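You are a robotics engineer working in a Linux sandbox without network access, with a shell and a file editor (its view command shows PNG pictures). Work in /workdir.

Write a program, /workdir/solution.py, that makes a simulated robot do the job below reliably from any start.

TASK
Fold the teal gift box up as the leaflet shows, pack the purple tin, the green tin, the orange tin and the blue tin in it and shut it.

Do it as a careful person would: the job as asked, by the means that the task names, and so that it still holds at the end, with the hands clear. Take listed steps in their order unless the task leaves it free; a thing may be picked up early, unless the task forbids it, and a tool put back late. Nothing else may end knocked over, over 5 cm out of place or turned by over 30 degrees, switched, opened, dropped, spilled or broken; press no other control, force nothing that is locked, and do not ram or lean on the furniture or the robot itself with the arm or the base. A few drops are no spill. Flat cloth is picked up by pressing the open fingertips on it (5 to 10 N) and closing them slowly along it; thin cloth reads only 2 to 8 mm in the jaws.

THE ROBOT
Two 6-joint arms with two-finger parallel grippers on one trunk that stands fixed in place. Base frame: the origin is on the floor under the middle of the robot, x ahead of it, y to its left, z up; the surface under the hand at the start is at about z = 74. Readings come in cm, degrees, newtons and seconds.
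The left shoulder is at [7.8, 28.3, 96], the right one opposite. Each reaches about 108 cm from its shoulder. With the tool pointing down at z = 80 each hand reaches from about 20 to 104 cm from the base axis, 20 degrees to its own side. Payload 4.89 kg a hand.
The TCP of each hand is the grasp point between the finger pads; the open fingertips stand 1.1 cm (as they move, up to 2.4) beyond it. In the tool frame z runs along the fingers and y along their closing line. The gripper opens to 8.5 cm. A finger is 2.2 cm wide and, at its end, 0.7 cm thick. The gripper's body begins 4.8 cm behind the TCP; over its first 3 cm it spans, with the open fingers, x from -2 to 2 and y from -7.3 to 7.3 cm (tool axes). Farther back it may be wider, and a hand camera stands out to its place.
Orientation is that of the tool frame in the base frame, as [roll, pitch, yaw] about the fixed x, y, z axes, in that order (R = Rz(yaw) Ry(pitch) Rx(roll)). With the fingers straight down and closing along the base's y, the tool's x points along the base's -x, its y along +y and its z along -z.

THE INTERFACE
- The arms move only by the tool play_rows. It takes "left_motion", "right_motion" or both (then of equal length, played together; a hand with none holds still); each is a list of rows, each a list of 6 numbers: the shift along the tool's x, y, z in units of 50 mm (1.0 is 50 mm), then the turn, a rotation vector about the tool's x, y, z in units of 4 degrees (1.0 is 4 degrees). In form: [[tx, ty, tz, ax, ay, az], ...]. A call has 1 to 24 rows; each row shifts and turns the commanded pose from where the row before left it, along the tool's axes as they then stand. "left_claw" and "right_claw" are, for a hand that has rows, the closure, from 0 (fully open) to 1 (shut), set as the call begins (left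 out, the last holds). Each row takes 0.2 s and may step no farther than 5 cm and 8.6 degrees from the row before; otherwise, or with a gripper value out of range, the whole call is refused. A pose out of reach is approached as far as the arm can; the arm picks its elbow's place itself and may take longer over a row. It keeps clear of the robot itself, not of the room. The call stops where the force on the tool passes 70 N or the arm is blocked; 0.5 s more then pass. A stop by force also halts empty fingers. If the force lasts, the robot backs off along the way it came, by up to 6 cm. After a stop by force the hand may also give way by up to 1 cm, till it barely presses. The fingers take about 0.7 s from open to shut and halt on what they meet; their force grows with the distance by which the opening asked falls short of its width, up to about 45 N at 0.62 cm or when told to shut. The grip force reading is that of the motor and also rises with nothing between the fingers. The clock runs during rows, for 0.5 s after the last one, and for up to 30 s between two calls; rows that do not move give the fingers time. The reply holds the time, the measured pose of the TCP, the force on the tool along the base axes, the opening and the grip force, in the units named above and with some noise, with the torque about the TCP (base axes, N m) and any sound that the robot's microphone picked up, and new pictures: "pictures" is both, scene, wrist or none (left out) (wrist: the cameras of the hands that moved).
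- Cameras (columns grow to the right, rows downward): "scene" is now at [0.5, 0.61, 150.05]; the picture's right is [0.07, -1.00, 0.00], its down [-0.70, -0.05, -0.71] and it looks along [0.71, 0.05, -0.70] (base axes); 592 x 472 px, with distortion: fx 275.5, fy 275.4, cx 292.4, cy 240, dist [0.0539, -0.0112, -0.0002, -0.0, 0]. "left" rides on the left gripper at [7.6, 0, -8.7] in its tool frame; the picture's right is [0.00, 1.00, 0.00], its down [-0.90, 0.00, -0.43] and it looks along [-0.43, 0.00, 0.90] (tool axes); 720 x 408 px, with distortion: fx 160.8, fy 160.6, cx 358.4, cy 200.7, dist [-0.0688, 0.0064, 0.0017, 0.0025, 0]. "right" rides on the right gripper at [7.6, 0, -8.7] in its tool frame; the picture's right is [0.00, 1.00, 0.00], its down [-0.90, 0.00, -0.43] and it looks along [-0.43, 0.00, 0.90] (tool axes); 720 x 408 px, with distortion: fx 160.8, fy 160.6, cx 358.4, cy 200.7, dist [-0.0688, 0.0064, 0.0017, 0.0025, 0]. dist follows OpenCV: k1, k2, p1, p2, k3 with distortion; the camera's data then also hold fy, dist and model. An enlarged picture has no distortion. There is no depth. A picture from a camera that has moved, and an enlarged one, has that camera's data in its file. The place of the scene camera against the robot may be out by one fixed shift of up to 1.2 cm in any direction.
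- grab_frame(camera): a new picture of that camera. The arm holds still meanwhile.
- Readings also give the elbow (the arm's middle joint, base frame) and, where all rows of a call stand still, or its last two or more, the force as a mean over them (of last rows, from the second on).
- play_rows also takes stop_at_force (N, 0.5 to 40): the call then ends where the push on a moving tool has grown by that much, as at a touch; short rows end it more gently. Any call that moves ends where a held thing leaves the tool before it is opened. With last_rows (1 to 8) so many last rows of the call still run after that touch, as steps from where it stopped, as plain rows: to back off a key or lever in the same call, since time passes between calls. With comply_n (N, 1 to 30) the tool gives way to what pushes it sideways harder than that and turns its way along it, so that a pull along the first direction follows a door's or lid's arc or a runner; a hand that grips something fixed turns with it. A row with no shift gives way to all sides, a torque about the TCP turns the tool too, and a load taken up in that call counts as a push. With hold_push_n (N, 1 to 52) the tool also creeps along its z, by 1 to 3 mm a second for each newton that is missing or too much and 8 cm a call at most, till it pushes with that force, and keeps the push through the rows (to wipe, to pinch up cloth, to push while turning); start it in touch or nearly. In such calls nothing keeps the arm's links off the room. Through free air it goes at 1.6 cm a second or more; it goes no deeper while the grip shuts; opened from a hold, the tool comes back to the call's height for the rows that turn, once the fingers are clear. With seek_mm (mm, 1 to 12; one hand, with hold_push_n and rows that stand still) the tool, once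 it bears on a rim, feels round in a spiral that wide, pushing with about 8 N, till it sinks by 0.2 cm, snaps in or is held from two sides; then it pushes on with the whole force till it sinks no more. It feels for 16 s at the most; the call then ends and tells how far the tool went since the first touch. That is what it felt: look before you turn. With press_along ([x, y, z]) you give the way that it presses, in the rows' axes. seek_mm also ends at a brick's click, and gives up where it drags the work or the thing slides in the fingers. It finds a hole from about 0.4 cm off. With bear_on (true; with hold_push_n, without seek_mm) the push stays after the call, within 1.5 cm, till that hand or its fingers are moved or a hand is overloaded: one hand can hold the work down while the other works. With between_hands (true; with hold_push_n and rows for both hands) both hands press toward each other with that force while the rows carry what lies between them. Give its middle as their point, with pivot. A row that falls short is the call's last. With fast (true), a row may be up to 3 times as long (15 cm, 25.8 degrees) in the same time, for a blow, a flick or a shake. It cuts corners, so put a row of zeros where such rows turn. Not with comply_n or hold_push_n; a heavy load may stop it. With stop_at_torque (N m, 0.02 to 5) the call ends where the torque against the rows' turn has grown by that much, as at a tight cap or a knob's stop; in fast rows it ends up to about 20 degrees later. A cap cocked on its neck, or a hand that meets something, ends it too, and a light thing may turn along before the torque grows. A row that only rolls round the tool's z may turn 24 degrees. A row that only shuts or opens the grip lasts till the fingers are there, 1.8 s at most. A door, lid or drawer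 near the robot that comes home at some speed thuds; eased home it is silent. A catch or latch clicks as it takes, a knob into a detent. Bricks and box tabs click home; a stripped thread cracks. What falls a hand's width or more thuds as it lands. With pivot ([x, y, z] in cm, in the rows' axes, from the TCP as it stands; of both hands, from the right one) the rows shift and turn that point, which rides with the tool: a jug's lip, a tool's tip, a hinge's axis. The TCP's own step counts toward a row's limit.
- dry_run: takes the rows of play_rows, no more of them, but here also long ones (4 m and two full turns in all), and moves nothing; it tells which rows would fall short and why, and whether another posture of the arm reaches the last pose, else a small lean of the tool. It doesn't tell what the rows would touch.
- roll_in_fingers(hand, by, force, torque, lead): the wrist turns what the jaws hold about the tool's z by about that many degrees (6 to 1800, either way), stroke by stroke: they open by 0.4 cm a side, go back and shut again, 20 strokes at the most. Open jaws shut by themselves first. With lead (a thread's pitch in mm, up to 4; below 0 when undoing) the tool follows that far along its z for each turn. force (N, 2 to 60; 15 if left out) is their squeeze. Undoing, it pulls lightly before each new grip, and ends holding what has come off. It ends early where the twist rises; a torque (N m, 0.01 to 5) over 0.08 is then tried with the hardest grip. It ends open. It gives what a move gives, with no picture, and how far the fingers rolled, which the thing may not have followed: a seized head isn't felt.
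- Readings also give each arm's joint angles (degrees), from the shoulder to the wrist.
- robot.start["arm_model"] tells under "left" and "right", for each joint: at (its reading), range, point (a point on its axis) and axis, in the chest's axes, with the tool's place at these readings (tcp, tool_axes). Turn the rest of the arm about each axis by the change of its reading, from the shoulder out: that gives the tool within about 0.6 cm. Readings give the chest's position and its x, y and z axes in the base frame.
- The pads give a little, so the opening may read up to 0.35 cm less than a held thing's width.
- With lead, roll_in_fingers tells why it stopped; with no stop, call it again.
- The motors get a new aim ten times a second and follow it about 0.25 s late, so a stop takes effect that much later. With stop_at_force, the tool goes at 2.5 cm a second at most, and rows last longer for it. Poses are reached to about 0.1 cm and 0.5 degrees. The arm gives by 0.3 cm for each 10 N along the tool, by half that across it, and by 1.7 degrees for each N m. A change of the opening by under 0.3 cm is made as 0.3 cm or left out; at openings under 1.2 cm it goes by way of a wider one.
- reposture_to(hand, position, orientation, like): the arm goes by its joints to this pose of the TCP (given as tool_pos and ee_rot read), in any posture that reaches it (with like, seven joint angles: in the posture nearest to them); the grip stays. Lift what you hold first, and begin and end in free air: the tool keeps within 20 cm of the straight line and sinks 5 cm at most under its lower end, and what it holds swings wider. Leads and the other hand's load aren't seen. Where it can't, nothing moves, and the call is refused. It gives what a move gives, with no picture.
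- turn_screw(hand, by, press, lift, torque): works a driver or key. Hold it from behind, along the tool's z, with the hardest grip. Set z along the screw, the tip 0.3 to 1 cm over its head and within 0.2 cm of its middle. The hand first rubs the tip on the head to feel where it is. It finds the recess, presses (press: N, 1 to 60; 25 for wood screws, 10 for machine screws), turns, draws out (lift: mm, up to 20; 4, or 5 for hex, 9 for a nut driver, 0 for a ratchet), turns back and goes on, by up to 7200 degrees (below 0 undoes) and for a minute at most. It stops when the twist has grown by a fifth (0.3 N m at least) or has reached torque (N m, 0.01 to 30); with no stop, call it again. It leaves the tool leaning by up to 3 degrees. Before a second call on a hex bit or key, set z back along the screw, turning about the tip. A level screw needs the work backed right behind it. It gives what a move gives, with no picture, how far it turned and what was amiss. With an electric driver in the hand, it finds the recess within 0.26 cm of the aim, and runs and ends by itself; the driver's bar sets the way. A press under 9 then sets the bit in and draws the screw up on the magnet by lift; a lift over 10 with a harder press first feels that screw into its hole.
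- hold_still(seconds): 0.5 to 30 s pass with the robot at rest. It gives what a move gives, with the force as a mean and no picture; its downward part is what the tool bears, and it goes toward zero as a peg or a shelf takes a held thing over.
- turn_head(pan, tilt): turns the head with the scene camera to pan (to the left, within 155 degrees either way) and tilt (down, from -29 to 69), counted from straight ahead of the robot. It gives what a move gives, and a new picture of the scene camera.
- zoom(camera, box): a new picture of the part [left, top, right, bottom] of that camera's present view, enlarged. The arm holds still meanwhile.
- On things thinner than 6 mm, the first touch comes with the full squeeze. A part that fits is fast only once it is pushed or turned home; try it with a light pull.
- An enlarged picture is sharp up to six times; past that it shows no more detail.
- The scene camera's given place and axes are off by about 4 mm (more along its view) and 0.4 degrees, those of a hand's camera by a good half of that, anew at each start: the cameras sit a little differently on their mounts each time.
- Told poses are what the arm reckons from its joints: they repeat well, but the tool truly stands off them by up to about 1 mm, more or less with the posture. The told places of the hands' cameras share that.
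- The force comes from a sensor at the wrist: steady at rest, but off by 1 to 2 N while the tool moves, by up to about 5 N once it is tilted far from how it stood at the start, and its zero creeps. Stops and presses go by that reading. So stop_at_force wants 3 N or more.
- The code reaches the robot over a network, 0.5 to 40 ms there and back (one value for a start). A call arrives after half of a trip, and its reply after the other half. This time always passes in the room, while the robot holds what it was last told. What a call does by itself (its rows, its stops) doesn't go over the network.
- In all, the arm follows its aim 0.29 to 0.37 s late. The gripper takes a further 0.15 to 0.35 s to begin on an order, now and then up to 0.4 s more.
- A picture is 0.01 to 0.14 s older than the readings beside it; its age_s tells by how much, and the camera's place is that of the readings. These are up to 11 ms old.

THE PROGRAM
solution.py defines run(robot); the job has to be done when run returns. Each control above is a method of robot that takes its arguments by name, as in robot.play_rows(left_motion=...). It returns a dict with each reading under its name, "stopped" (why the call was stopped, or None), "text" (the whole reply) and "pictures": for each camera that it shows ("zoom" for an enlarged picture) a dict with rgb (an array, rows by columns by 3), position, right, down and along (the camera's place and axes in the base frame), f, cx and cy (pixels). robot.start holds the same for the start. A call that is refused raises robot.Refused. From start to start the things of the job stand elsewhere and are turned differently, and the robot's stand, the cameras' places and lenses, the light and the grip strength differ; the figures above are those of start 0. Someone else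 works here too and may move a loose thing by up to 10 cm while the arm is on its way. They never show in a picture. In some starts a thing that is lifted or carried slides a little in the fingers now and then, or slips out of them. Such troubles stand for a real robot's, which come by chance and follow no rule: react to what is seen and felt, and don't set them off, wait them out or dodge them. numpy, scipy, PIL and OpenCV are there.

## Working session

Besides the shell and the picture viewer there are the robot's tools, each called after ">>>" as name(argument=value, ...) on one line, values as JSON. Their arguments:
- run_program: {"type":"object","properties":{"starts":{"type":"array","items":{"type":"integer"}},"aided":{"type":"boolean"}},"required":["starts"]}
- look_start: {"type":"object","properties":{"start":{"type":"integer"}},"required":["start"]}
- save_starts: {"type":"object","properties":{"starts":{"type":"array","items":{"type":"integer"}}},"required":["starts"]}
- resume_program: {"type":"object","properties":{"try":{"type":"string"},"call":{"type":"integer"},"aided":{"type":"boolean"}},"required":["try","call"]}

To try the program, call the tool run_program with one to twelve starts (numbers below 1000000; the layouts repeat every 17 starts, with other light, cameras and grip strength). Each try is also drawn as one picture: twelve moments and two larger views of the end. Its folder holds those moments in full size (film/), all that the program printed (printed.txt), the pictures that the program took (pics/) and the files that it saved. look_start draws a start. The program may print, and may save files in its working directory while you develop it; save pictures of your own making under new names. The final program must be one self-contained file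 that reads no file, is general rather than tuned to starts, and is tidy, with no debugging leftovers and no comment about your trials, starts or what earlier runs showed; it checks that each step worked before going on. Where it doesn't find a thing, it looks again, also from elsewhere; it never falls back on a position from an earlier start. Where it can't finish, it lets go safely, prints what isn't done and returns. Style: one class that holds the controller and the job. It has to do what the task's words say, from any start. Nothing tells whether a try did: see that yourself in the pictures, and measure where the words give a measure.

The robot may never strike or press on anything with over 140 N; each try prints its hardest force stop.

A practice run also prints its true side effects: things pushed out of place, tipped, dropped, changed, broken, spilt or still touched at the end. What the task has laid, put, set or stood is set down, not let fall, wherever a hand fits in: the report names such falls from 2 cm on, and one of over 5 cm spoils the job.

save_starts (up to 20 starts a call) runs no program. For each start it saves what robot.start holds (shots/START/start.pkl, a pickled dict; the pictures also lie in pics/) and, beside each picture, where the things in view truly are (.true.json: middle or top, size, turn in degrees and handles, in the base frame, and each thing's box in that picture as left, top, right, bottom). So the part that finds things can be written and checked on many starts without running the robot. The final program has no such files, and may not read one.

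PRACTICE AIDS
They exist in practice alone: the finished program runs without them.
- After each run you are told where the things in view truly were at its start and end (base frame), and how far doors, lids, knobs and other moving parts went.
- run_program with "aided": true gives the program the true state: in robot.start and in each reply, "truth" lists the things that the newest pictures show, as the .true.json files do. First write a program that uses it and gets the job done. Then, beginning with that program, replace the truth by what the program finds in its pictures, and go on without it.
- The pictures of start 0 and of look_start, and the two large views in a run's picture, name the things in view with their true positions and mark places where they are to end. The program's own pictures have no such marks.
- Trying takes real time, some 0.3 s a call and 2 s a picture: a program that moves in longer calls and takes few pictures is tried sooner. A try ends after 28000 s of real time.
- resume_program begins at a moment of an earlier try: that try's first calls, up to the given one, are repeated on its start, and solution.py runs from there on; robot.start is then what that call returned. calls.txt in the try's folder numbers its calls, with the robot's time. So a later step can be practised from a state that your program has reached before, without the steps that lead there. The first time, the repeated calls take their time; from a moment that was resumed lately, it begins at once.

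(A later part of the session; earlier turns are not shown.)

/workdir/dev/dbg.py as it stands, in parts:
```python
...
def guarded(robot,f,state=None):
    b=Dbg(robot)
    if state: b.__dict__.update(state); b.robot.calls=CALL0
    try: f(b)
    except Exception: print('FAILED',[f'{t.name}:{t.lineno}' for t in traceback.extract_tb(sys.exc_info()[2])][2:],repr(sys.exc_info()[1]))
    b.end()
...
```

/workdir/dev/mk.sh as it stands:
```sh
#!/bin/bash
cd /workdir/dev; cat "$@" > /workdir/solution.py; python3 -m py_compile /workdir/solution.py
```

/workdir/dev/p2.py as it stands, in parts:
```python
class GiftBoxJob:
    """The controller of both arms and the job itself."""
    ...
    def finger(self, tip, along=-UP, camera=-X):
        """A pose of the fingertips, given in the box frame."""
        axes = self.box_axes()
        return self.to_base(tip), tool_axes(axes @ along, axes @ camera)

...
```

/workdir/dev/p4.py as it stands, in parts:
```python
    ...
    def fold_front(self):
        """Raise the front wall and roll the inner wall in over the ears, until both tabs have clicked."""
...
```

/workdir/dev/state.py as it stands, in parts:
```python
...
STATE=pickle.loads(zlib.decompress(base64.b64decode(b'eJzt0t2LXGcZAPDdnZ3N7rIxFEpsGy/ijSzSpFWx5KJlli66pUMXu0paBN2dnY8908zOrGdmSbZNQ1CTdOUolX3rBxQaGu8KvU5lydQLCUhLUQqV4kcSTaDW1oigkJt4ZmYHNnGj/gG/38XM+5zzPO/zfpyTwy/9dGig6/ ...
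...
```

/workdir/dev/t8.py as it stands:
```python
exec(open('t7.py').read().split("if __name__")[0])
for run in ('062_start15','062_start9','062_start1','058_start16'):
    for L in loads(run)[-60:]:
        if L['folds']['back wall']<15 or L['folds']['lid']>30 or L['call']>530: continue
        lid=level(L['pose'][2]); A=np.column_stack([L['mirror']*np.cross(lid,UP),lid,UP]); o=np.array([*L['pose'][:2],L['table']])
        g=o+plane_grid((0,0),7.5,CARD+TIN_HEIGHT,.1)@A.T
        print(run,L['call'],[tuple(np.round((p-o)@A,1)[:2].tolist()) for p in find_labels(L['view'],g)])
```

```bash
cd /workdir/dev; cat p4.py
```

```text
    # ---------------------------------------------------------------- folding

    def crack(self, hand, hinge, out, length, push, arc=40):
        """Lever a flat panel off the table by its cut edge. Gives the hinge as felt, or None if it slips off."""
        camera = self.own_end(hand) if out[0] else -X
        down = 7

        def pad(radius, z):
            return self.finger(hinge + out * (radius + PAD_THICKNESS) + UP * (z - CARD / 2), -UP, camera)

        self.travel(hand, pad(length + 0.7, 0.7), 7, opening=0, rest=2)
        free = self.force(hand)
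        self.go(hand, pad(length + 0.7, -0.2), step=0.25, rest=2)
        for tries in range(6):
            force = self.force(hand) - free
            if force @ out > push - 2 and force[2] > down / 2:
                break
            deeper = -UP * np.clip((down - force[2]) / ARM_STIFFNESS, -0.3, 0.4)
            inward = -self.box_axes() @ out * (np.clip((push - force @ out) / 22, -0.3, 0.6) if tries else 1.1)
            tip, axes = self.aimed_tip(hand)
            self.go(hand, (tip + deeper, axes), (tip + deeper + inward, axes), step=0.15, rest=2)
        felt = (self.to_box(self.tip(hand)) - hinge) @ out - PAD_THICKNESS - length + 0.15
        start, axes = self.aimed_tip(hand)
        start[2] = self.tip(hand)[2]
        swing = [slope(out, angle)[0] * (length - 0.1 * min(1, angle / 20)) - out * length
                 for angle in np.linspace(0, arc, 5)]
        self.go(hand, *[(start + self.box_axes() @ by, axes) for by in swing], rest=2)
        if (self.force(hand) - free) @ out > 4:
            return hinge + out * felt
        self.shift(hand, self.box_axes() @ (out * 3 + UP))
        return None

    def get_under(self, hand, hinge, out, length, camera, scoop):
        """Bring the fingers' narrow side under the edge of a panel that stands a little off the table."""
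        def edge_on(radius, z):
            return self.finger(hinge + out * (radius + PAD_HALF_WIDTH) + UP * (z - CARD / 2), -UP, camera)

        if self.tip(hand)[2] > self.table + 6:
            self.travel(hand, edge_on(length + 1, 2.2), 7, opening=0)
        else:
            self.go(hand, (edge_on(length + 1, 2.2)[0], self.aim[hand][1]), edge_on(length + 1, 2.2))
        self.go(hand, *[edge_on(length + more, 0.15) for more in (0.5, -0.3, -0.9)], edge_on(length - scoop, 0.65))

    def fold_over(self, hand, name, at, top, seconds, firm=0, push=21):
        """Lift a panel off the table and bend it so far over that it springs back to where it belongs."""
        _, hinge, out, outline = PANELS[name]
        length = ((np.array(outline) - hinge) @ out).max()
        hinge, out = np.array([*hinge, CARD / 2]) + at * Y, np.array([*out, 0.0])
        free = self.force(hand)
        if self.folds[name] < 12:
            hinge = self.crack(hand, hinge, out, length, push)
            if hinge is None:
                return
        camera = -X if out[0] else self.own_end(hand)

        def holding(angle):
            return self.finger(beside(hinge, out, angle, length), -UP, camera)

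        if name.endswith('side'):
            hinge = hinge - 2 * Y
        self.get_under(hand, hinge, out, length, camera, 1.0)
        self.go(hand, *map(holding, np.linspace(45, top, 9)), rest=2)
        while firm and top < 160 and np.linalg.norm(self.force(hand) - free) < firm:
            top += 4
            self.go(hand, holding(top), rest=2)
        if seconds:
            self.wait(seconds)
        self.go(hand, *map(holding, np.linspace(top, 55, 6)))
        self.shift(hand, self.box_axes() @ (out * 0.5 + UP * 4))
        self.folds[name] = top * (0.57 if seconds else 0.5)

    def fold_ear(self, hand, name, top, lean):
        """Sweep an ear round its upright hinge, with the fingertips low and leading."""
        side, _, out, outline = PANELS[name]
        outward, onward = np.sign(outline[0][0]) * X, np.array([*out, 0.0])
        hinge = outward * (8.1 + 1.2 * cos(self.folds[side]) / sin(self.folds[side])) + onward * 8.4 + UP * 1.2

        def behind_ear(angle, gap=0.0, up=0.0):
            along, behind = onward * cos(angle) - outward * sin(angle), outward * cos(angle) + onward * sin(angle)
            axes = tool_axes(leaning(behind, lean), -X)
            half = PAD_HALF_WIDTH * abs(behind @ axes[:, 0]) + 1.25 * abs(behind @ axes[:, 1])
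            return self.finger(hinge + along * 4 + behind * (half + CARD / 2 + gap) + UP * up, axes[:, 2])

        self.travel(hand, behind_ear(-5, 1.2), 7, opening=0)
        self.go(hand, *map(behind_ear, np.linspace(-5, top, 15)), rest=2)
        self.wait(3)
        self.go(hand, *map(behind_ear, np.linspace(top, 65, 7)), behind_ear(65, up=5))
        self.folds[name] = top * 0.55

    def fold_until(self, hand, name, least, fold, *arguments, **options):
        """Make a fold, and again for as long as a look shows that it stands at less than it should."""
        tries = 0
        while self.folds[name] < least:
            if tries == 4:
                raise RuntimeError(f"the {name} doesn't stay folded")
            tries += 1
            with suppress(RuntimeError):
                fold(hand, name, *arguments, **options)
            self.stand_by(hand)
            self.look(name)

    def on_inner_wall(self, wall, bend, overlap):
        """The fingers' pose behind the inner wall, for the front wall's angle and the bend above it."""
        top = np.array([0, -8.65, CARD / 2]) + 4.35 * slope(-Y, wall)[0] + 0.6 * slope(-Y, wall + 0.6 * bend)[0]
        return self.finger(beside(top, -Y, wall + bend, 4.2, overlap), -UP, -Y)

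    def raise_front(self):
        """Lift the front wall by the inner wall's edge, curl the inner wall over the ears and press the wall top flat."""
        hand = self.front_hand
        if self.folds['wall top'] + self.folds['inner wall'] < 12:
            if self.crack(hand, np.array([0, -13.0, CARD / 2]), -Y, 4.8, 19, arc=42) is None:
                return False
        self.get_under(hand, np.array([0, -8.5, CARD / 2]), -Y, 9.15, -Y, 1.15)
        steps = ((5, 42, 2), (15, 42, 2.3), (30, 40, 2.3), (45, 35, 2.3), (60, 28, 2.2),
                 (75, 20, 2), (88, 15, 1.8), (90, 30, 1.6), (90, 50, 1.4), (90, 70, 1.3))
        self.go(hand, *[self.on_inner_wall(*step) for step in steps], step=0.8, rest=2)
        self.go(hand, *[self.finger((0, y, z), -UP, -Y) for y, z in ((-7.9, 5.6), (-8.2, 4.5), (-8.2, 2.9))],
                step=0.3, rest=2)
        self.wait(3)
        self.shift(hand, 9 * UP, step=1.5)
        return True

    def roll_inner_wall(self):
        """Catch the front wall with one pad, and with the other turn the inner wall down and in at its very foot."""
        hand = self.front_hand

        def outer_pad(opening, lean, y, z, back=0):
            along = leaning(-Y, lean)
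            return self.finger(np.array([0, y, z]) + slope(Y, lean)[0] * opening / 2 - along * back, along)

        arc = [np.array([-8.65, CARD / 2]) + 3.4 * np.array([-cos(angle), sin(angle)]) for angle in range(14, 80, 13)]
        self.travel(hand, outer_pad(7.5, 45, *arc[0], back=7), 11, opening=7.5)
        self.go(hand, *[outer_pad(7.5, 45, *point) for point in arc], step=1, rest=1)
        for opening, lean, y, z in ((5.8, 45, -9.2, 3.5), (4.2, 45, -9.1, 3.5), (4.2, 20, -9.1, 3.5), (4.2, 0, -9.0, 3.2),
                                    (4.0, 0, -8.9, 1.5), (4.0, 0, -8.9, 0.45), (3.1, 0, -8.9, 0.45),
                                    (2.3, 0, -8.9, 0.45), (1.6, 0, -8.9, 0.5), (0.3, 0, -8.5, 0.6)):
            self.go(hand, outer_pad(opening, lean, y, z), opening=opening, step=0.4, turn=5, rest=3)
            if np.linalg.norm(self.force(hand)) > 30:
                break
        flat = self.now[f'{hand}_width'] < 1.15
        self.shift(hand, 0, opening=4.5, rest=3)
        self.shift(hand, 8 * UP)
        return flat

    def press_tabs_home(self):
        hand = self.front_hand
        for x in (0, -4.5, 4.5):
            self.travel(hand, self.finger((x, -8.35, 5.4)), 7, opening=0, rest=3)
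            self.go(hand, self.finger((x, -8.35, 3.0)), step=0.3, rest=4)
            self.go(hand, self.finger((x, -8.35, 6)), step=1)
            if self.clicks >= 2:
                return

    def fold_front(self):
        """Raise the front wall and roll the inner wall in over the ears, until both tabs have clicked."""
        guesses = [{'front wall': wall, 'wall top': min(0.6 * bend, 90), 'inner wall': bend - min(0.6 * bend, 90)}
                   for wall in np.arange(0, 91, 10.0) for bend in np.arange(0, 181, 15.0)]
        for _ in range(5):
            if self.clicks >= 2:
                return
            with suppress(RuntimeError):
                bend = self.folds['wall top'] + self.folds['inner wall']
                if bend > 160 or (bend > 55 or self.raise_front()) and self.roll_inner_wall():
                    self.press_tabs_home()
            self.stand_by(self.front_hand)
            if self.clicks >= 2:
                self.folds.update({name: 90.0 for name in PANELS
                                   if name in guesses[0] or name.endswith(('side', 'front ear'))})
            self.look(guesses=guesses if self.clicks < 2 else ())
        if self.clicks < 2:
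            raise RuntimeError("the inner wall's tabs don't click home")

    def fold_tray(self):
        """The leaflet's steps 2 to 5: the sides, the front ears, the front wall and the inner wall."""
        self.bring_to_work(0.55 if self.folds['near side'] < 12 else 1.5)
        self.stand_by(self.front_hand)
        self.hold_down(self.lid_hand, 0, 5.4, 48)
        for word in ('far', 'near'):
            self.fold_until(self.front_hand, f'{word} side', 72, self.fold_over, -0.5, 140, 8, firm=10.5, push=19)
        for word in ('far', 'near'):
            self.fold_until(self.front_hand, f'{word} front ear', 65, self.fold_ear, 165, 13)
        self.fold_front()

    def fold_back_ears(self):
        self.bring_to_work(1.5)
        self.stand_by(self.lid_hand)
        self.hold_down(self.front_hand, 0, -1.9, 25)
        for word in ('near', 'far'):
            self.fold_until(self.lid_hand, f'{word} back ear', 70, self.fold_ear, 155, 7)

    def crease_lid(self):
        """Crease the lid's wings and flap while the table still backs them. The flap is left springy."""
        self.bring_to_work(1.5)
        self.stand_by(self.lid_hand)
        self.hold_down(self.front_hand, 0, 17.5, 48, lean=30)
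        for word in ('far', 'near'):
            self.fold_until(self.lid_hand, f'{word} wing', 88, self.fold_over, 23, 176, 8)
        self.fold_until(self.lid_hand, 'flap', 35, self.fold_over, 0, 100, 0)

    def swing_lid_up(self, hand, name):
        """Pinch the near wing and swing the back wall upright, with the lid on it."""
        up_wing = slope(-X, self.folds['near wing'])[0]
        back = Y * cos(45) + up_wing * sin(45)
        rest = self.folds[name]

        def pinch(angle, away=0):
            swing = turned(X * angle)
            tip = swing @ (np.array([-7.75, 13.85, 0]) + up_wing * 1.5 + back * away) + (0, 8.65, CARD / 2)
            return self.finger(tip, swing @ -back, swing @ Y)

        self.travel(hand, pinch(rest, 7), 7, opening=3.4)
        if not self.go(hand, pinch(rest), rest=2, stop_at_force=12):
            return
        self.go(hand, pinch(rest), opening=0, rest=4)
        with suppress(RuntimeError):
            if self.now[f'{hand}_width'] > CARD / 2:
                self.go(hand, *map(pinch, np.linspace(rest, 92, 12)), rest=5)
        self.go(hand, *map(pinch, (74, 66, 58, 50, 42)))
        self.go(hand, pinch(42), opening=3.4, rest=3)
        self.go(hand, pinch(42, 7))
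        self.folds[name] = 31.0

    def fold_back_wall(self):
        self.stand_by(self.lid_hand)
        self.hold_down(self.front_hand, 2, -8.35, 10, lean=45, z=WALL_HEIGHT)
        self.fold_until(self.lid_hand, 'back wall', 18, self.swing_lid_up)

    # ---------------------------------------------------------------- packing and shutting

    def pack_tin(self, colour, hand, lean):
        """Carry a held tin to a free slot, over the open lid if it comes from that end, and stand it there."""
        def rating(slot):
            room = min([np.linalg.norm(self.to_box(self.tins[other])[:2] - slot) for other in self.packed] + [5.3])
            return 20 * room + slot[1] * self.own_end(hand)[1] + slot[0] / 2

        x, y = max(SLOTS, key=rating)
        side = unit([-1, -np.sign(x * y), 0])
        place, axes = self.finger((x, y, CARD), leaning(side, lean), side)
        above = on_tin(place, axes) + 5.5 * UP, axes
        start = self.to_box(self.tip(hand))
        if start[1] > 8:
            height = self.outline()[:, 2].max() - self.table + 3
            path = self.over(hand, (self.to_base((0, np.clip(start[1], 12, 23), height)), axes), height)
            path += [(self.to_base((x, 10, 7.5)), axes), above]
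        else:
            path = self.over(hand, above, 6.4)
        if self.go(hand, *path, carrying=True, step=3) and self.set_tin_down(hand, place, axes):
            self.tins[colour] = place
            self.packed.add(colour)
        elif self.holds_tin(hand):
            raise RuntimeError(f'the {colour} tin finds nothing to stand on')
        self.park(hand)

    def pack_tins(self):
        """Pack the tins one after the other, until a look shows them all in the tray, clear of its walls."""
        self.park(*HANDS)
        for _ in range(16):
            strays = self.look_in_tray()
            colour = next((colour for colour in TIN_HUES if colour not in self.packed), None)
            if colour is None:
                return
            if strays:
                self.tins[colour] = strays[0]
            else:
                self.look_for_tin(colour)
            held = self.pick_tin(colour)
            if held:
                (self.set_aside if held[1] > 15 else self.pack_tin)(colour, *held)
        raise RuntimeError("the tins can't all be packed")

    def on_front_wall(self, lean, sink):
        """A pose of shut fingers on the front wall's top, from which they can tip upright to overhang it."""
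        along, under = slope(Y, lean - 90)
        return self.finger(np.array([2, -8.785, WALL_HEIGHT - sink]) - 0.45 * under, along, -Y)

    def behind_lid(self, wall, lid, length, lean, gap=0.0):
        """The fingers' pose with a corner behind the lid, some length from its hinge, at these two folds."""
        along, behind = slope(Y, wall + lid)
        half = slope(Y, -lean)[0] * PAD_HALF_WIDTH
        hinge = np.array([-2, 8.65, CARD / 2]) + 4.35 * slope(Y, wall)[0]
        touch = hinge + along * length + behind * (CARD / 2 + gap)
        return self.finger(touch + half * np.sign(half @ behind), leaning(Y, lean), Y)

    def swing_lid_shut(self):
        """Swing the lid over from behind, while the other hand's finger turns the flap in behind the front wall."""
        hand, guide = self.lid_hand, self.front_hand
        wall, lid = self.folds['back wall'], self.folds['lid']

        def on_lid(*angles):
            return [self.behind_lid(90, angle, 9.8 + 0.015 * angle, 35) for angle in angles]

        height = self.outline()[:, 2].max() - self.table + 3
        if wall + lid < 60:
            self.travel(hand, self.behind_lid(wall, lid, 19, 45, 1.5), height, opening=0)
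            steps = [(wall, lid, 14.8, 45, 1), ((wall + 55) / 2, lid, 14.8, 45), (55, lid, 14.3, 45),
                     (63, lid, 12, 43), (70, lid, 10, 40), (80, lid, 9.3, 35), (90, lid, 9.5, 35)]
        else:
            self.travel(hand, self.behind_lid(wall, lid, 12, 35, 5), height, opening=0)
            steps = [(wall, lid, 9, 35, 1)] + [(angle, lid, 9, 35) for angle in np.linspace(wall, 90, 5)]
        self.go(hand, *[self.behind_lid(*step) for step in steps], step=2.5, rest=2)
        self.go(hand, *on_lid(*np.linspace(min(lid + 10, 68), 68, 8)), step=2.5, rest=2)
        self.go(guide, *[self.on_front_wall(lean, 0.8) for lean in (28, 21, 14, 7, 0)], rest=2)
        self.go(hand, *on_lid(73, 78, 83), step=0.3, rest=2)
        self.go(guide, *[self.on_front_wall(lean, 0.8) for lean in (7, 14, 21, 28)], self.on_front_wall(35, -7))
        self.go(hand, *on_lid(87, 90, 93, 96), step=0.3, rest=4, stop_at_force=14)
        self.go(hand, *on_lid(88, 50))
        self.folds.update({'back wall': 87.0, 'lid': 94.0, 'flap': 88.0})

    def shut_lid(self):
        """Shut the lid on the packed tins, and see that it stays down with the hands clear."""
        guesses = [{'back wall': wall, 'lid': lid, 'flap': 88.0 if wall + lid > 162 else self.folds['flap']}
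                   for wall in np.arange(23, 88, 8.0) for lid in np.arange(1, 99, 3.0) if -55 < lid - wall < 15]
        for _ in range(5):
            self.look(guesses=guesses)
            if self.folds['back wall'] + self.folds['lid'] > 176:
                return
            self.descend(self.front_hand, self.on_front_wall(35, -0.5), 9, 0)
            self.go(self.front_hand, self.on_front_wall(35, 0.7), step=0.6, rest=2)
            self.look()
            if np.linalg.norm(self.on_front_wall(35, 0.3)[0] - self.tip(self.front_hand)) < 1:
                self.swing_lid_shut()
            self.park(*HANDS)
            self.wait(5)
        raise RuntimeError("the lid doesn't stay shut")

    # ---------------------------------------------------------------- the whole job

    def let_go(self):
        """Put back a tin that is held, take the fingers off the box and park both hands."""
        for hand in HANDS:
            with suppress(RuntimeError, self.robot.Refused):
                self.release(hand)
                if self.holds_tin(hand):
                    place, axes = self.carried[hand], self.aim[hand][1]
                    height = self.outline()[:, 2].max() - self.table + 3
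                    self.travel(hand, (on_tin(place, axes) + 3.5 * UP, axes), height)
                    self.set_tin_down(hand, place, axes)
                elif self.now[f'{hand}_width'] > self.opening[hand] + CARD / 2:
                    self.shift(hand, 0, opening=self.now[f'{hand}_width'] + 2, rest=3)
                self.shift(hand, -6 * self.aim[hand][1][:, 2])
        with suppress(RuntimeError, self.robot.Refused):
            self.park(*HANDS)

    def attempt(self, step):
        """Take a step. Where it fails, let go, look at the box afresh and take the step again."""
        for failures in range(4):
            try:
                if failures and step != self.survey:
                    self.look(*[name for name in ('back wall',) if step == self.fold_back_wall])
                step()
                return True
            except (RuntimeError, ValueError, self.robot.Refused) as trouble:
                print(f'{step.__name__}: {trouble}')
                self.let_go()
        return False

    def run(self):
        steps = {
            'finding the blank': self.survey,
            'folding the sides and the front': self.fold_tray,
            'folding the back ears': self.fold_back_ears,
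            "creasing the lid's wings and flap": self.crease_lid,
            'raising the back wall': self.fold_back_wall,
            'packing the tins': self.pack_tins,
            'shutting the lid': self.shut_lid,
        }
        for done, step in enumerate(steps.values()):
            if not self.attempt(step):
                print(f"Not done: {', '.join(list(steps)[done:])}.")
                return
        print('The box is folded, packed and shut.')
```

```bash
cd /workdir/dev; cat dbg.py; cat rfull.py; cat st.py; cat lg.sh; cat lk.py; cat t7.py; cat state.py | cut -c1-600
```

```text
import pickle, time, traceback, sys
np.set_printoptions(precision=2, floatmode='fixed', suppress=True, linewidth=250)
SHORT={'near side':'nS','far side':'fS','near front ear':'nFe','far front ear':'fFe','front wall':'FW','wall top':'WT','inner wall':'IW','near back ear':'nBe','far back ear':'fBe','near wing':'nW','far wing':'fW','flap':'fl','back wall':'BW','lid':'lid'}
LOG=open('log.txt','w')
def say(*a): print(*a,file=LOG,flush=True)
class Spy:
    def __init__(s,robot):
        s.r=robot; s.truth={}; s.fresh=set(); s.calls=0; s.start=robot.start; s.Refused=robot.Refused; s.take(robot.start)
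    def take(s,r):
        s.fresh=set()
        for t in r.get('truth',[]) or []:
            k=t['name'].replace('teal gift box ',''); s.truth[k]=t; s.fresh.add(k)
        return r
    def __getattr__(s,k):
        def call(**a):
            s.calls+=1; r=s.take(getattr(s.r,k)(**a))
            if r.get('stopped') and 'as much as' not in r['stopped']: say('   STOP',s.calls,r['stopped'][11:62])
            if 'heard' in r['text']: say('   ',re.findall('heard.*',r['text']))
            if 'out of reach' in r['text']: say('   ',re.findall('.*out of reach.*',r['text']))
            return r
        return call
class Dbg(GiftBoxJob):
    verbose=()
    def __init__(s,robot):
        super().__init__(Spy(robot)); s.looks=[]
    def tf(s):
        T=s.robot.truth; out={}
        for k in SHORT:
            n=k.replace('near','left' if s.mirror>0 else 'right').replace('far','right' if s.mirror>0 else 'left').replace(' wing',' lid wing').replace('flap','lid flap')
            if n in T: out[k]=T[n]['now']
        return out
    def tp(s):
        t=s.robot.truth.get('teal gift box'); return None if t is None else np.array([*t['centre'][:2],t['yaw']+90])
    last={}
    def ta(s,every=False):
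        T=s.tf(); out=' '.join(f"{SHORT[k]}{v:.0f}" for k,v in T.items() if (abs(v)>1.5 if every else abs(v-s.last.get(k,0))>1.5))
        Dbg.last={k:(v if abs(v-s.last.get(k,0))>1.5 else s.last.get(k,0)) for k,v in T.items()}; return out
    def log(s,*a): say(f"[{s.robot.calls} {s.now['clock']:.0f}s]",*a)
    def save(s):
        st={k:v for k,v in s.__dict__.items() if k not in('robot','now','looks','verbose')}; st['scene']={**st['scene'],'rgb':np.zeros((472,592,0),np.uint8)}
        pickle.dump(st,open(f'state{s.robot.calls}.pkl','wb'))
    def look(s,*u,**kw):
        before=(s.pose.copy(),dict(s.folds)); v=super().look(*u,**kw); T=s.tf(); tp=s.tp()
        s.looks.append(dict(view=v,before=before,unsure=u,pose=s.pose,folds=dict(s.folds),tf=T,tp=tp,table=s.table,mirror=s.mirror,call=s.robot.calls))
        s.save()
        s.log('look',s.pose if tp is None else f"{s.pose} err{wrap(s.pose-tp)}",f"s{edge_support(v,s.placed()):.2f}",' '.join(f"{SHORT[k]}{s.folds[k]:.0f}"+(f"/{T[k]:.0f}" if k in T else '') for k in SHORT if k in u or k in (kw.get('guesses') or [{}])[0] or abs(s.folds[k]-T.get(k,s.folds[k]))>9))
        return v
    def move(s,paths,**k):
        r=super().move(paths,**k)
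        f=sys._getframe(1); names=[]
        while f: names.append(f.f_code.co_name); f=f.f_back
        hit=[n for n in names if n in s.verbose]
        if hit and k.get('rest'):
            for h in paths: s.log(h[0],'tip',s.to_box(s.tip(h)),'F',s.force(h),f"w{s.now[h+'_width']:.2f}",s.ta())
        return r
    def step(s,name,*a,**k):
        r=getattr(s,name)(*a,**k); s.save(); s.log('<<',name); return r
    def attempt(s,step):
        r=super().attempt(step); s.save(); s.log('<<',step.__name__,r); return r
    def let_go(s):
        e=sys.exc_info(); s.log('TROUBLE',[f'{t.name}:{t.lineno}' for t in traceback.extract_tb(e[2])][1:],repr(e[1])[:150]); super().let_go()
    def end(s):
        pickle.dump(s.looks,open('looks.pkl','wb')); s.log('end',s.ta(True)); print(s.ta(True))
def guarded(robot,f,state=None):
    b=Dbg(robot)
    if state: b.__dict__.update(state); b.robot.calls=CALL0
    try: f(b)
    except Exception: print('FAILED',[f'{t.name}:{t.lineno}' for t in traceback.extract_tb(sys.exc_info()[2])][2:],repr(sys.exc_info()[1]))
    b.end()
def _pick(s,c):
    r=GiftBoxJob.pick_tin(s,c); s.log('pick',c,s.tins[c][:2],r,r and s.now[r[0]+'_width']); return r
Dbg.pick_tin=_pick
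def _crack(s,*a,**k):
    r=GiftBoxJob.crack(s,*a,**k); s.log('crack','FAIL' if r is None else f"felt {(r-a[1])@a[2]:.2f}",'F',s.force(a[0])); return r
Dbg.crack=_crack
def _wait(s,t):
    GiftBoxJob.wait(s,t); h=[h for h in HANDS if h not in s.holding_down][0]
    if s.verbose: s.log('held',t,'F',s.force(h),s.ta())
Dbg.wait=_wait
STEPS=['survey','fold_tray','fold_back_ears','crease_lid','fold_back_wall','pack_tins','shut_lid']

def _tin(s,c):
    old=s.tins.get(c); r=GiftBoxJob.look_for_tin(s,c); t=s.robot.truth.get(c+' tin')
    if old is None or np.linalg.norm(r-old)>1.2 or (t and np.linalg.norm(r[:2]-t['centre'][:2])>.8): s.log('tin',c,r[:2],'true',t and t['centre'])
    return r
Dbg.look_for_tin=_tin
def _slide(s,w):
    s.log('slide',w); GiftBoxJob.slide_blank(s,w)
Dbg.slide_blank=_slide

_ft=find_tin; SC=[]
def find_tin(v,c,*a):
    r=_ft(v,c,*a); SC.append((c[0]+('h' if v['position'][2]<130 else 's'),round(r[1],2))); return r
_end=Dbg.end
def _e(s): s.log('scores',' '.join(f'{a}{b}' for a,b in SC if b>.2)); _end(s)
Dbg.end=_e
def run(robot):
    guarded(robot,lambda b:b.run())
import sys,pickle,base64,zlib,glob,numpy as np
st=pickle.load(open(f'/workdir/runs/{sys.argv[1]}/state{sys.argv[2]}.pkl','rb'))
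st['scene']={k:v for k,v in st['scene'].items() if k!='truth'}
st['scene']['rgb']=np.zeros((472,592,3),np.uint8)
open('/workdir/dev/state.py','w').write(f"import base64,zlib\nSTATE=pickle.loads(zlib.decompress(base64.b64decode({base64.b64encode(zlib.compress(pickle.dumps(st)))!r})))\nCALL0={sys.argv[2]}\n")
#!/bin/bash
grep -v "left the tool" /workdir/runs/$1/log.txt | sed -E 's/err\[[^]]*\]//; s/  +/ /g; s/\[ /[/g' | cut -c1-${2:-120}
import pickle,sys,glob
exec(open('/workdir/dev/p1.py').read())
def loads(run): return pickle.load(open(glob.glob(f'/workdir/runs/{run}/**/looks.pkl',recursive=True)[0],'rb'))
def draw(L,folds=None,pose=None):
    v=L['view']; im=v['rgb'].copy()
    P=place_panels(L['pose'] if pose is None else pose,folds or {**L['folds'],**L['tf']},L['table'],L['mirror'])
    e=expected_edges(v,P); o=find_edges(v,e,.22)
    for p,k in zip(e['pixels'],o): cv2.circle(im,tuple(int(round(x)) for x in p),1,(255,255,0) if np.isfinite(k) else (255,0,0),-1)
    return im
if __name__=='__main__':
    ims=[]
    for a in sys.argv[1:]:
        run,calls=a.split(':'); Ls={L['call']:L for L in loads(run)}
        ims+=[draw(Ls[int(c)]) for c in calls.split(',')]
    h=min(i.shape[0] for i in ims); w=min(i.shape[1] for i in ims); print(h,w)
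    ims=[i[int(h*.12):int(h*.9),:w] for i in ims]
    while len(ims)%2 and len(ims)>1: ims.append(ims[0]*0)
    cv2.imwrite('/workdir/pics/a.png',(np.vstack([np.hstack(ims[i:i+2]) for i in range(0,len(ims),2)]) if len(ims)>1 else ims[0])[...,::-1])
exec(open('lk.py').read().split("if __name__")[0])
import json
def load(f,fix=None):
    v=json.load(open(f)); v['rgb']=cv2.imread(f.replace('.json','.png'))[...,::-1].copy(); v['position']=np.array(v['position']); v['axes']=np.array([v['right'],v['down'],v['along']])
    return v if fix is None else remounted(v,fix)
if __name__=='__main__':
    ims=[]
    for run,call,tins in (('062_start15',392,{'purple':(74.9,-10),'green':(74.8,-3.5),'orange':(68.4,-10)}),('062_start9',415,{'purple':(75.2,3.9),'green':(75,10.3),'orange':(68.9,4.1),'blue':(68.8,10.2)}),('062_start1',489,{'purple':(79.7,-10),'green':(79.7,-3.8),'orange':(73.4,-10.1),'blue':(73.8,-4.4)}),('060_start16',319,{'purple':(65.4,2),'green':(70,6.5),'orange':(61.1,6.6),'blue':(65.6,10.8)})):
        L=[L for L in loads(run) if L['call']==call][0]; v=L['view']
        for c,p in tins.items():
            r,s=find_tin(v,c,74.27,np.array([*p,74]),14); print(run,c,None if r is None else np.round(r[:2]-p,2),round(s,2))
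        g=project(v,plane_grid(L['pose'],11,76.5,.08)); im=sample(v['rgb'],g)[::-1,::-1]
        m=np.stack([colour_mask(im,'orange'),colour_mask(im,'green'),np.maximum(colour_mask(im,'blue'),.6*colour_mask(im,'purple'))],-1)
        ims.append(np.vstack([im,(m*255).astype(np.uint8)]))
    cv2.imwrite('/workdir/pics/a.png',np.hstack(ims)[...,::-1])
import base64,zlib
STATE=pickle.loads(zlib.decompress(base64.b64decode(b'eJzt0t2LXGcZAPDdnZ3N7rIxFEpsGy/ijSzSpFWx5KJlli66pUMXu0paBN2dnY8908zOrGdmSbZNQ1CTdOUolX3rBxQaGu8KvU5lydQLCUhLUQqV4kcSTaDW1oigkJt4ZmYHNnGj/gG/38XM+5zzPO/zfpyTwy/9dGig6/kwmexqrJTr1fpS6ATDtXKlFfIDSTauLkWtMDP16fFHVs69N76aTESNWinNmy81jtbT5CTbLJbr5W7Z6EqjWW1VG/WQ7K2vLq+sHZwvNuLyweXVWqtaiOPCWkgm5uNysVFvtuLVYitspPXdzJDsqpd6KRtp41NhenAxnAlzYTI/mM+cCtHuJFtqra2UOyVDlUNh/YXe20wy+HCYnZ19/Gaq+5MfaIXF9el77n595vKzd/8h91x3EHLvnVt5ZLy9OBXS1/2NRRPRnk636K7tve5Nq2+ceGaztfF0rndC19sDW7rVw93N37l43+5LB148e639QP3c4GZ2rt2Pe60LtUZ6zv+zOrdVnbulerCS3sbyF7qSoeKxNIq/XOlIo7
CALL0=179
```

```bash
cd /workdir/dev; sed -i "1s/.*/exec(open('lk.py').read().split(\"if __name__\")[0])/" t8.py; python3 t8.py; cat ../runs/064_start7/log.txt | cut -c1-170 | tail -40
```

```text
062_start9 298 []
062_start9 301 []
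062_start9 321 [(3.3, 3.5)]
062_start9 340 [(3.3, 3.5), (3.1, -2.8)]
062_start9 360 [(-3.1, 3.3), (3.3, 3.5), (3.1, -2.8)]
062_start9 392 [(-3.1, 3.3), (-3.2, -2.7), (3.3, 3.5), (3.1, -2.8)]
062_start9 415 [(-3.1, 3.3), (-3.2, -2.7), (3.3, 3.5), (3.1, -2.8)]
062_start9 419 [(-3.1, 3.3), (-3.2, -2.7), (3.3, 3.5), (3.1, -2.9)]
062_start1 376 []
062_start1 379 []
062_start1 398 [(3.0, -2.8)]
062_start1 427 [(3.0, -2.8), (3.2, 3.5)]
062_start1 455 [(-3.5, -2.8), (3.0, -2.8), (3.2, 3.5)]
062_start1 489 [(-3.5, -2.8), (-2.8, 2.9), (3.0, -2.8), (3.2, 3.5)]
062_start1 522 [(-3.5, -2.8), (-3.5, 3.7), (3.0, -2.8), (3.2, 3.5)]
058_start16 241 []
058_start16 242 []
058_start16 258 [(3.1, 3.4)]
058_start16 273 [(3.1, 3.4), (3.1, -3.0)]
058_start16 289 [(-3.1, 3.4), (3.1, 3.4), (3.1, -3.0)]
[179 331s] drift [-0.17  0.00  0.08]
[183 342s] crack felt -0.03 F [-0.93 -9.82  5.47]
[183 342s] cracked nS78 fS79 nFe93 fFe91 WT17 IW38
[185 346s] under [ -0.12 -18.35   1.06] [ -3.48 -19.07   7.90] WT5 IW26
[186 348s] (5, 42, 2) [ -0.14 -17.85   1.92] [-0.97 -7.19  2.10] WT12 IW31
[187 349s] (15, 42, 2.3) [ -0.12 -17.04   2.97] [ 0.44 -5.90  1.60] FW4 WT16 IW37
[188 350s] (30, 40, 2.3) [ -0.12 -15.60   4.49] [-0.05 -5.10  0.50] FW15 WT18 IW44
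[189 351s] (45, 35, 2.3) [ -0.13 -14.13   5.69] [ 0.96 -4.01  0.40] FW28
[190 353s] (60, 28, 2.2) [ -0.12 -12.47   6.59] [ 0.47 -3.40  1.70] FW43 IW45
[191 354s] (75, 20, 2) [ -0.15 -10.90   7.24] [ 1.17 -2.71  1.80] FW59 IW41
[192 355s] (88, 15, 1.8) [-0.20 -9.48  7.54] [-1.32 -2.49  0.60] FW74 WT14 IW35
[193 356s] (90, 30, 1.6) [-0.18 -8.40  7.44] [ 0.98 -2.31  1.30] FW83
[194 357s] (90, 50, 1.4) [-0.17 -7.50  7.03] [ 0.38 -1.80  2.50] FW91
[195 358s] (90, 70, 1.3) [-0.19 -6.74  6.25] [-2.22 -2.28  4.30] nFe105 fFe108 FW93 WT20 IW45
[196 363s] r tip [-0.07 -8.18  4.58] F [-7.58 -1.14 37.01] w0.00 nS89 fS89 nFe92 fFe89 FW80 WT88 IW20
[197 366s] held 3 F [-6.63 -1.41 34.83] WT92 IW16
[199 372s] r tip [-0.20 -7.69  4.97] F [-0.79 -1.08  1.69] w2.59 nS84 fS84 nFe90 FW76 WT65 IW38
[200 373s] r tip [-0.15 -7.59  4.95] F [-0.54 -0.42  0.56] w5.21 fFe90 FW56 WT54 IW33
[201 376s] r tip [-0.16 -7.53  4.08] F [-4.30 -7.23 17.48] w4.88 nS89 fS90 nFe93 FW51 WT89 IW29
[202 379s] r tip [-0.13 -7.59  3.58] F [-10.96 -16.62  42.19] w4.68 nFe95 fFe94 WT129 IW-21
[203 381s] r tip [-0.06 -8.22  1.95] F [-10.04 -31.11  37.80] w5.92 nS92 fS92 nFe88 fFe88 FW23 WT147 IW-26
[204 383s] r tip [-0.06 -8.75  2.13] F [ -7.15 -32.26  33.25] w4.75 
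[205 385s] r tip [-0.04 -9.22  2.19] F [ -8.43 -34.55  35.78] w3.72 
[206 387s] r tip [-0.01 -9.68  2.30] F [ -7.86 -37.00  36.28] w2.64 WT150 IW-28
[207 389s] r tip [-0.00 -9.70  2.32] F [ -6.98 -34.13  34.99] w2.59 
[208 390s] r tip [-0.11 -8.53  0.88] F [ 0.23 -5.91  5.63] w4.63 nS84 fS85 nFe99 fFe100 FW-0 WT152 IW12
[209 392s] end nS83 fS84 nFe93 fFe91 FW17 WT90 IW4
```

```bash
cd /workdir/dev; sed -i 's/loads(run)\[-60:\]/loads(run)/; s/for run in (.*):/for run in ("062_start15",):/' t8.py; python3 t8.py | head -20
cat > r.py <<'E'
def run(robot):
    def f(b):
        b.holding_down={'left':40}; b.opening={'left':4.5,'right':0}
        p=b.pose; b.pose=b.before; t,a=b.finger((-3,-29,12)); b.pose=p
        b.aim['right']=(t-a[:,2]*2.36,a)
        b.verbose=('raise_front','roll_inner_wall','press_tabs_home')
        b.fold_front()
    guarded(robot,f,STATE)
E
./mk.sh p1.py p2.py p3.py p4.py dbg.py state.py r.py
```

```text
062_start15 313 []
062_start15 316 []
062_start15 335 [(3.3, -2.9)]
062_start15 364 [(3.3, -2.9), (3.3, 3.5)]
062_start15 392 [(-3.2, -2.8), (3.3, -2.9), (3.3, 3.5)]
062_start15 419 [(-3.2, -2.8), (3.3, -2.9), (3.3, 3.5)]
062_start15 446 [(-3.2, -2.8), (3.3, -2.9), (3.3, 3.5)]
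062_start15 473 [(-3.2, -2.8), (3.3, -2.9), (3.3, 3.5)]
062_start15 500 [(-3.2, -2.8), (3.3, -2.9), (3.3, 3.5)]
062_start15 527 [(-3.2, -2.8), (3.3, -2.9), (3.3, 3.5)]
```

>>> resume_program(try="062_start7", call=179, aided=true)

```text
start 7: the program ran to its end; ended at 406 s after 31 calls; force stops 0; side effects: wj box is still touched; picture: runs/065_start7/film.png
truly, at the start (base frame, cm): teal gift box middle [73.6, 7.1, 74.1], turned -48.0 degrees; purple tin middle [68.8, -32.4, 75.1], turned -25.0 degrees; teal gift box inside top [73.7, 7.2, 74.3], turned -48.0 degrees; green tin middle [74.9, 33.3, 75.1], turned -111.0 degrees; orange tin middle [73.7, -17.5, 75.1], turned 115.0 degrees; blue tin middle [87.8, 41.2, 75.1], turned -176.0 degrees; teal gift box left back ear middle [74.8, 22.0, 74.1], turned to 0.0 degrees (shut 90.0, open 0.0); teal gift box left side middle [66.8, 14.8, 74.1], turned to 0.0 degrees (shut 90.0, open 0.0); teal gift box right front ear middle [72.2, -7.9, 74.1], turned to -0.0 degrees (shut 90.0, open 0.0); teal gift box left lid wing middle [83.4, 28.4, 74.1], turned to 0.0 degrees (shut 90.0, open 0.0); teal gift box inner wall middle [61.9, -3.4, 74.1], turned to 0.0 degrees (shut 90.0, open 0.0); teal gift box left front ear middle [58.5, 7.5, 74.1], turned to -0.0 degrees (shut 90.0, open 0.0); teal gift box wall top middle [63.7, -1.7, 74.1], turned to -0.0 degrees (shut 90.0, open 0.0); teal gift box front wall middle [65.5, -0.1, 74.1], turned to -0.0 degrees (shut 90.0, open 0.0); teal gift box back wall middle [81.7, 14.3, 74.1], turned to -0.0 degrees (shut 90.0, open 0.0); teal gift box lid middle [89.4, 21.2, 74.1], turned to 0.0 degrees (shut 90.0, open 0.0)
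truly, at the end (base frame, cm): teal gift box middle [71.5, -7.0, 74.1], turned 0.0 degrees; purple tin middle [68.8, -32.4, 75.1], turned -25.0 degrees; teal gift box inside top [71.5, -6.9, 74.3], turned 0.0 degrees; green tin middle [72.4, 35.0, 75.1], turned -109.0 degrees; orange tin middle [78.5, -33.0, 75.1], turned 87.0 degrees; blue tin middle [87.8, 41.2, 75.1], turned -176.0 degrees; teal gift box back wall middle [71.5, 3.8, 74.2], turned to 0.7 degrees (shut 90.0, open 0.0); teal gift box left back ear middle [63.3, 3.7, 76.3], turned to -0.6 degrees (shut 90.0, open 0.0); teal gift box left side middle [63.4, -7.1, 76.3], turned to 89.2 degrees (shut 90.0, open 0.0); teal gift box right back ear middle [79.7, 3.8, 76.3], turned to -0.6 degrees (shut 90.0, open 0.0); teal gift box right side middle [79.7, -7.0, 76.3], turned to 89.2 degrees (shut 90.0, open 0.0); teal gift box inner wall middle [71.6, -15.0, 76.3], turned to 88.5 degrees (shut 90.0, open 0.0); teal gift box wall top middle [71.6, -15.4, 78.5], turned to 90.6 degrees (shut 90.0, open 0.0); teal gift box front wall middle [71.6, -15.7, 76.3], turned to 89.3 degrees (shut 90.0, open 0.0); teal gift box left front ear middle [66.1, -15.4, 76.3], turned to 89.5 degrees (shut 90.0, open 0.0); teal gift box right front ear middle [77.1, -15.3, 76.3], turned to 89.5 degrees (shut 90.0, open 0.0)
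truly, parts that move: teal gift box left back ear turns from 90 (shut) to 0 (open) degrees: 0 at the start, -0.7 to 0 on the way, -0.6 at the end; teal gift box left side turns from 90 (shut) to 0 (open) degrees: 0 at the start, 0 to 90.2 on the way, 89.2 at the end; teal gift box right front ear turns from 90 (shut) to 0 (open) degrees: -0 at the start, -0 to 106 on the way, 89.5 at the end; teal gift box left lid wing turns from 90 (shut) to 0 (open) degrees: 0 at the start, 0 to 0.1 on the way, 0.1 at the end; teal gift box inner wall turns from 90 (shut) to 0 (open) degrees: 0 at the start, 0 to 108.3 on the way, 88.5 at the end; teal gift box left front ear turns from 90 (shut) to 0 (open) degrees: -0 at the start, -0 to 104.1 on the way, 89.5 at the end; teal gift box wall top turns from 90 (shut) to 0 (open) degrees: -0 at the start, -0 to 93.5 on the way, 90.6 at the end; teal gift box front wall turns from 90 (shut) to 0 (open) degrees: -0 at the start, -0.2 to 93.1 on the way, 89.3 at the end
nS89 fS89 nFe90 fFe90 FW89 WT91 IW88
```

```bash
cd /workdir/dev; ./lg.sh 065_start7 150
```

```text
[180 334s] r tip [-0.22 -19.18 0.77] F [-0.29 -0.29 0.18] w0.00 nS78 fS79 nFe93 fFe91
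[181 336s] r tip [0.02 -19.22 0.01] F [-2.87 -0.35 4.99] w0.00 
[182 339s] r tip [0.13 -18.46 0.00] F [-2.02 -9.33 7.23] w0.00 
[183 341s] r tip [0.15 -18.35 0.00] F [-0.33 -17.60 6.97] w0.00 
[184 343s] r tip [0.12 -16.74 3.41] F [-1.45 -10.70 5.37] w0.00 WT22 IW30
[184 343s] crack felt 0.00 F [-1.45 -10.70 5.37]
[188 355s] r tip [0.05 -6.65 6.31] F [0.62 -1.97 4.09] w0.00 nFe104 fFe106 FW93 WT32
[189 360s] r tip [0.10 -8.12 4.52] F [-7.25 -1.17 34.45] w0.00 nS90 fS90 nFe90 fFe89 FW83 WT93 IW16
[190 363s] held 3 F [-7.10 -1.52 34.94] 
[192 370s] r tip [0.02 -14.28 8.52] F [-1.80 0.12 4.40] w7.51 nS83 fS84 FW50 WT53 IW20
[193 374s] r tip [0.03 -6.65 6.09] F [-2.92 -2.37 2.60] w7.60 FW80
[194 376s] r tip [0.03 -7.17 5.53] F [-1.96 -1.40 3.22] w5.83 FW82
[195 377s] r tip [0.03 -7.63 5.01] F [-2.24 -1.40 4.50] w4.28 
[196 380s] r tip [0.02 -7.08 4.31] F [-0.64 -1.46 3.32] w4.24 nFe92 fFe92 FW86 WT65 IW27
[197 382s] r tip [0.04 -6.85 3.28] F [-0.30 -1.58 2.83] w4.24 nS88 fS88 fFe94 FW89 WT78 IW34
[198 384s] r tip [0.07 -6.84 1.63] F [-0.74 -0.71 4.08] w4.00 nS90 fS90 WT93 IW38
[199 386s] r tip [0.03 -6.85 0.49] F [-1.01 -0.65 2.98] w4.08 fFe91 IW36
[200 388s] r tip [0.03 -7.24 0.31] F [0.06 2.47 0.26] w3.79 nFe89 FW86 WT78 IW61
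[201 390s] r tip [0.02 -7.71 0.34] F [-1.21 1.41 -0.70] w2.52 FW88 WT69 IW89
[202 392s] r tip [0.02 -8.03 0.41] F [-1.98 0.17 -0.46] w1.80 nS88 fS88 WT76 IW92
[203 394s] r tip [-0.01 -8.40 0.46] F [-1.79 -1.30 0.46] w0.92 FW90 WT72 IW108
[204 395s] r tip [-0.00 -8.29 0.60] F [-0.39 -0.02 0.39] w4.44 WT75 IW104
[206 399s] r tip [-0.01 -8.28 5.40] F [-0.14 -0.62 0.73] w0.00 
 ['heard: click, click']
[207 402s] r tip [0.02 -8.29 4.54] F [-10.22 -0.85 34.59] w0.00 WT90 IW89
[210 406s] look [71.47 -6.96 90.38] s0.82 
[210 406s] scores 
[210 406s] end nS89 fS89 nFe90 fFe90 FW89 WT91 IW88
```

```bash
cd /workdir/dev; cat >> p4.py <<'E'
E
cat > p5.py <<'E'


def run(robot):
    GiftBoxJob(robot).run()
E
python3 - <<'E'
s=open('/workdir/dev/dbg.py').read()
s=s.replace("    verbose=()\n","    verbose=()\n")
open('/workdir/dev/dbg.py','w').write(s)
E
cat > rfull.py <<'E'
def run(robot):
    def f(b):
        b.verbose=('crack',)
        b.run()
    guarded(robot,f)
E
./mk.sh p1.py p2.py p3.py p4.py dbg.py rfull.py
```

```text
(no output)
```

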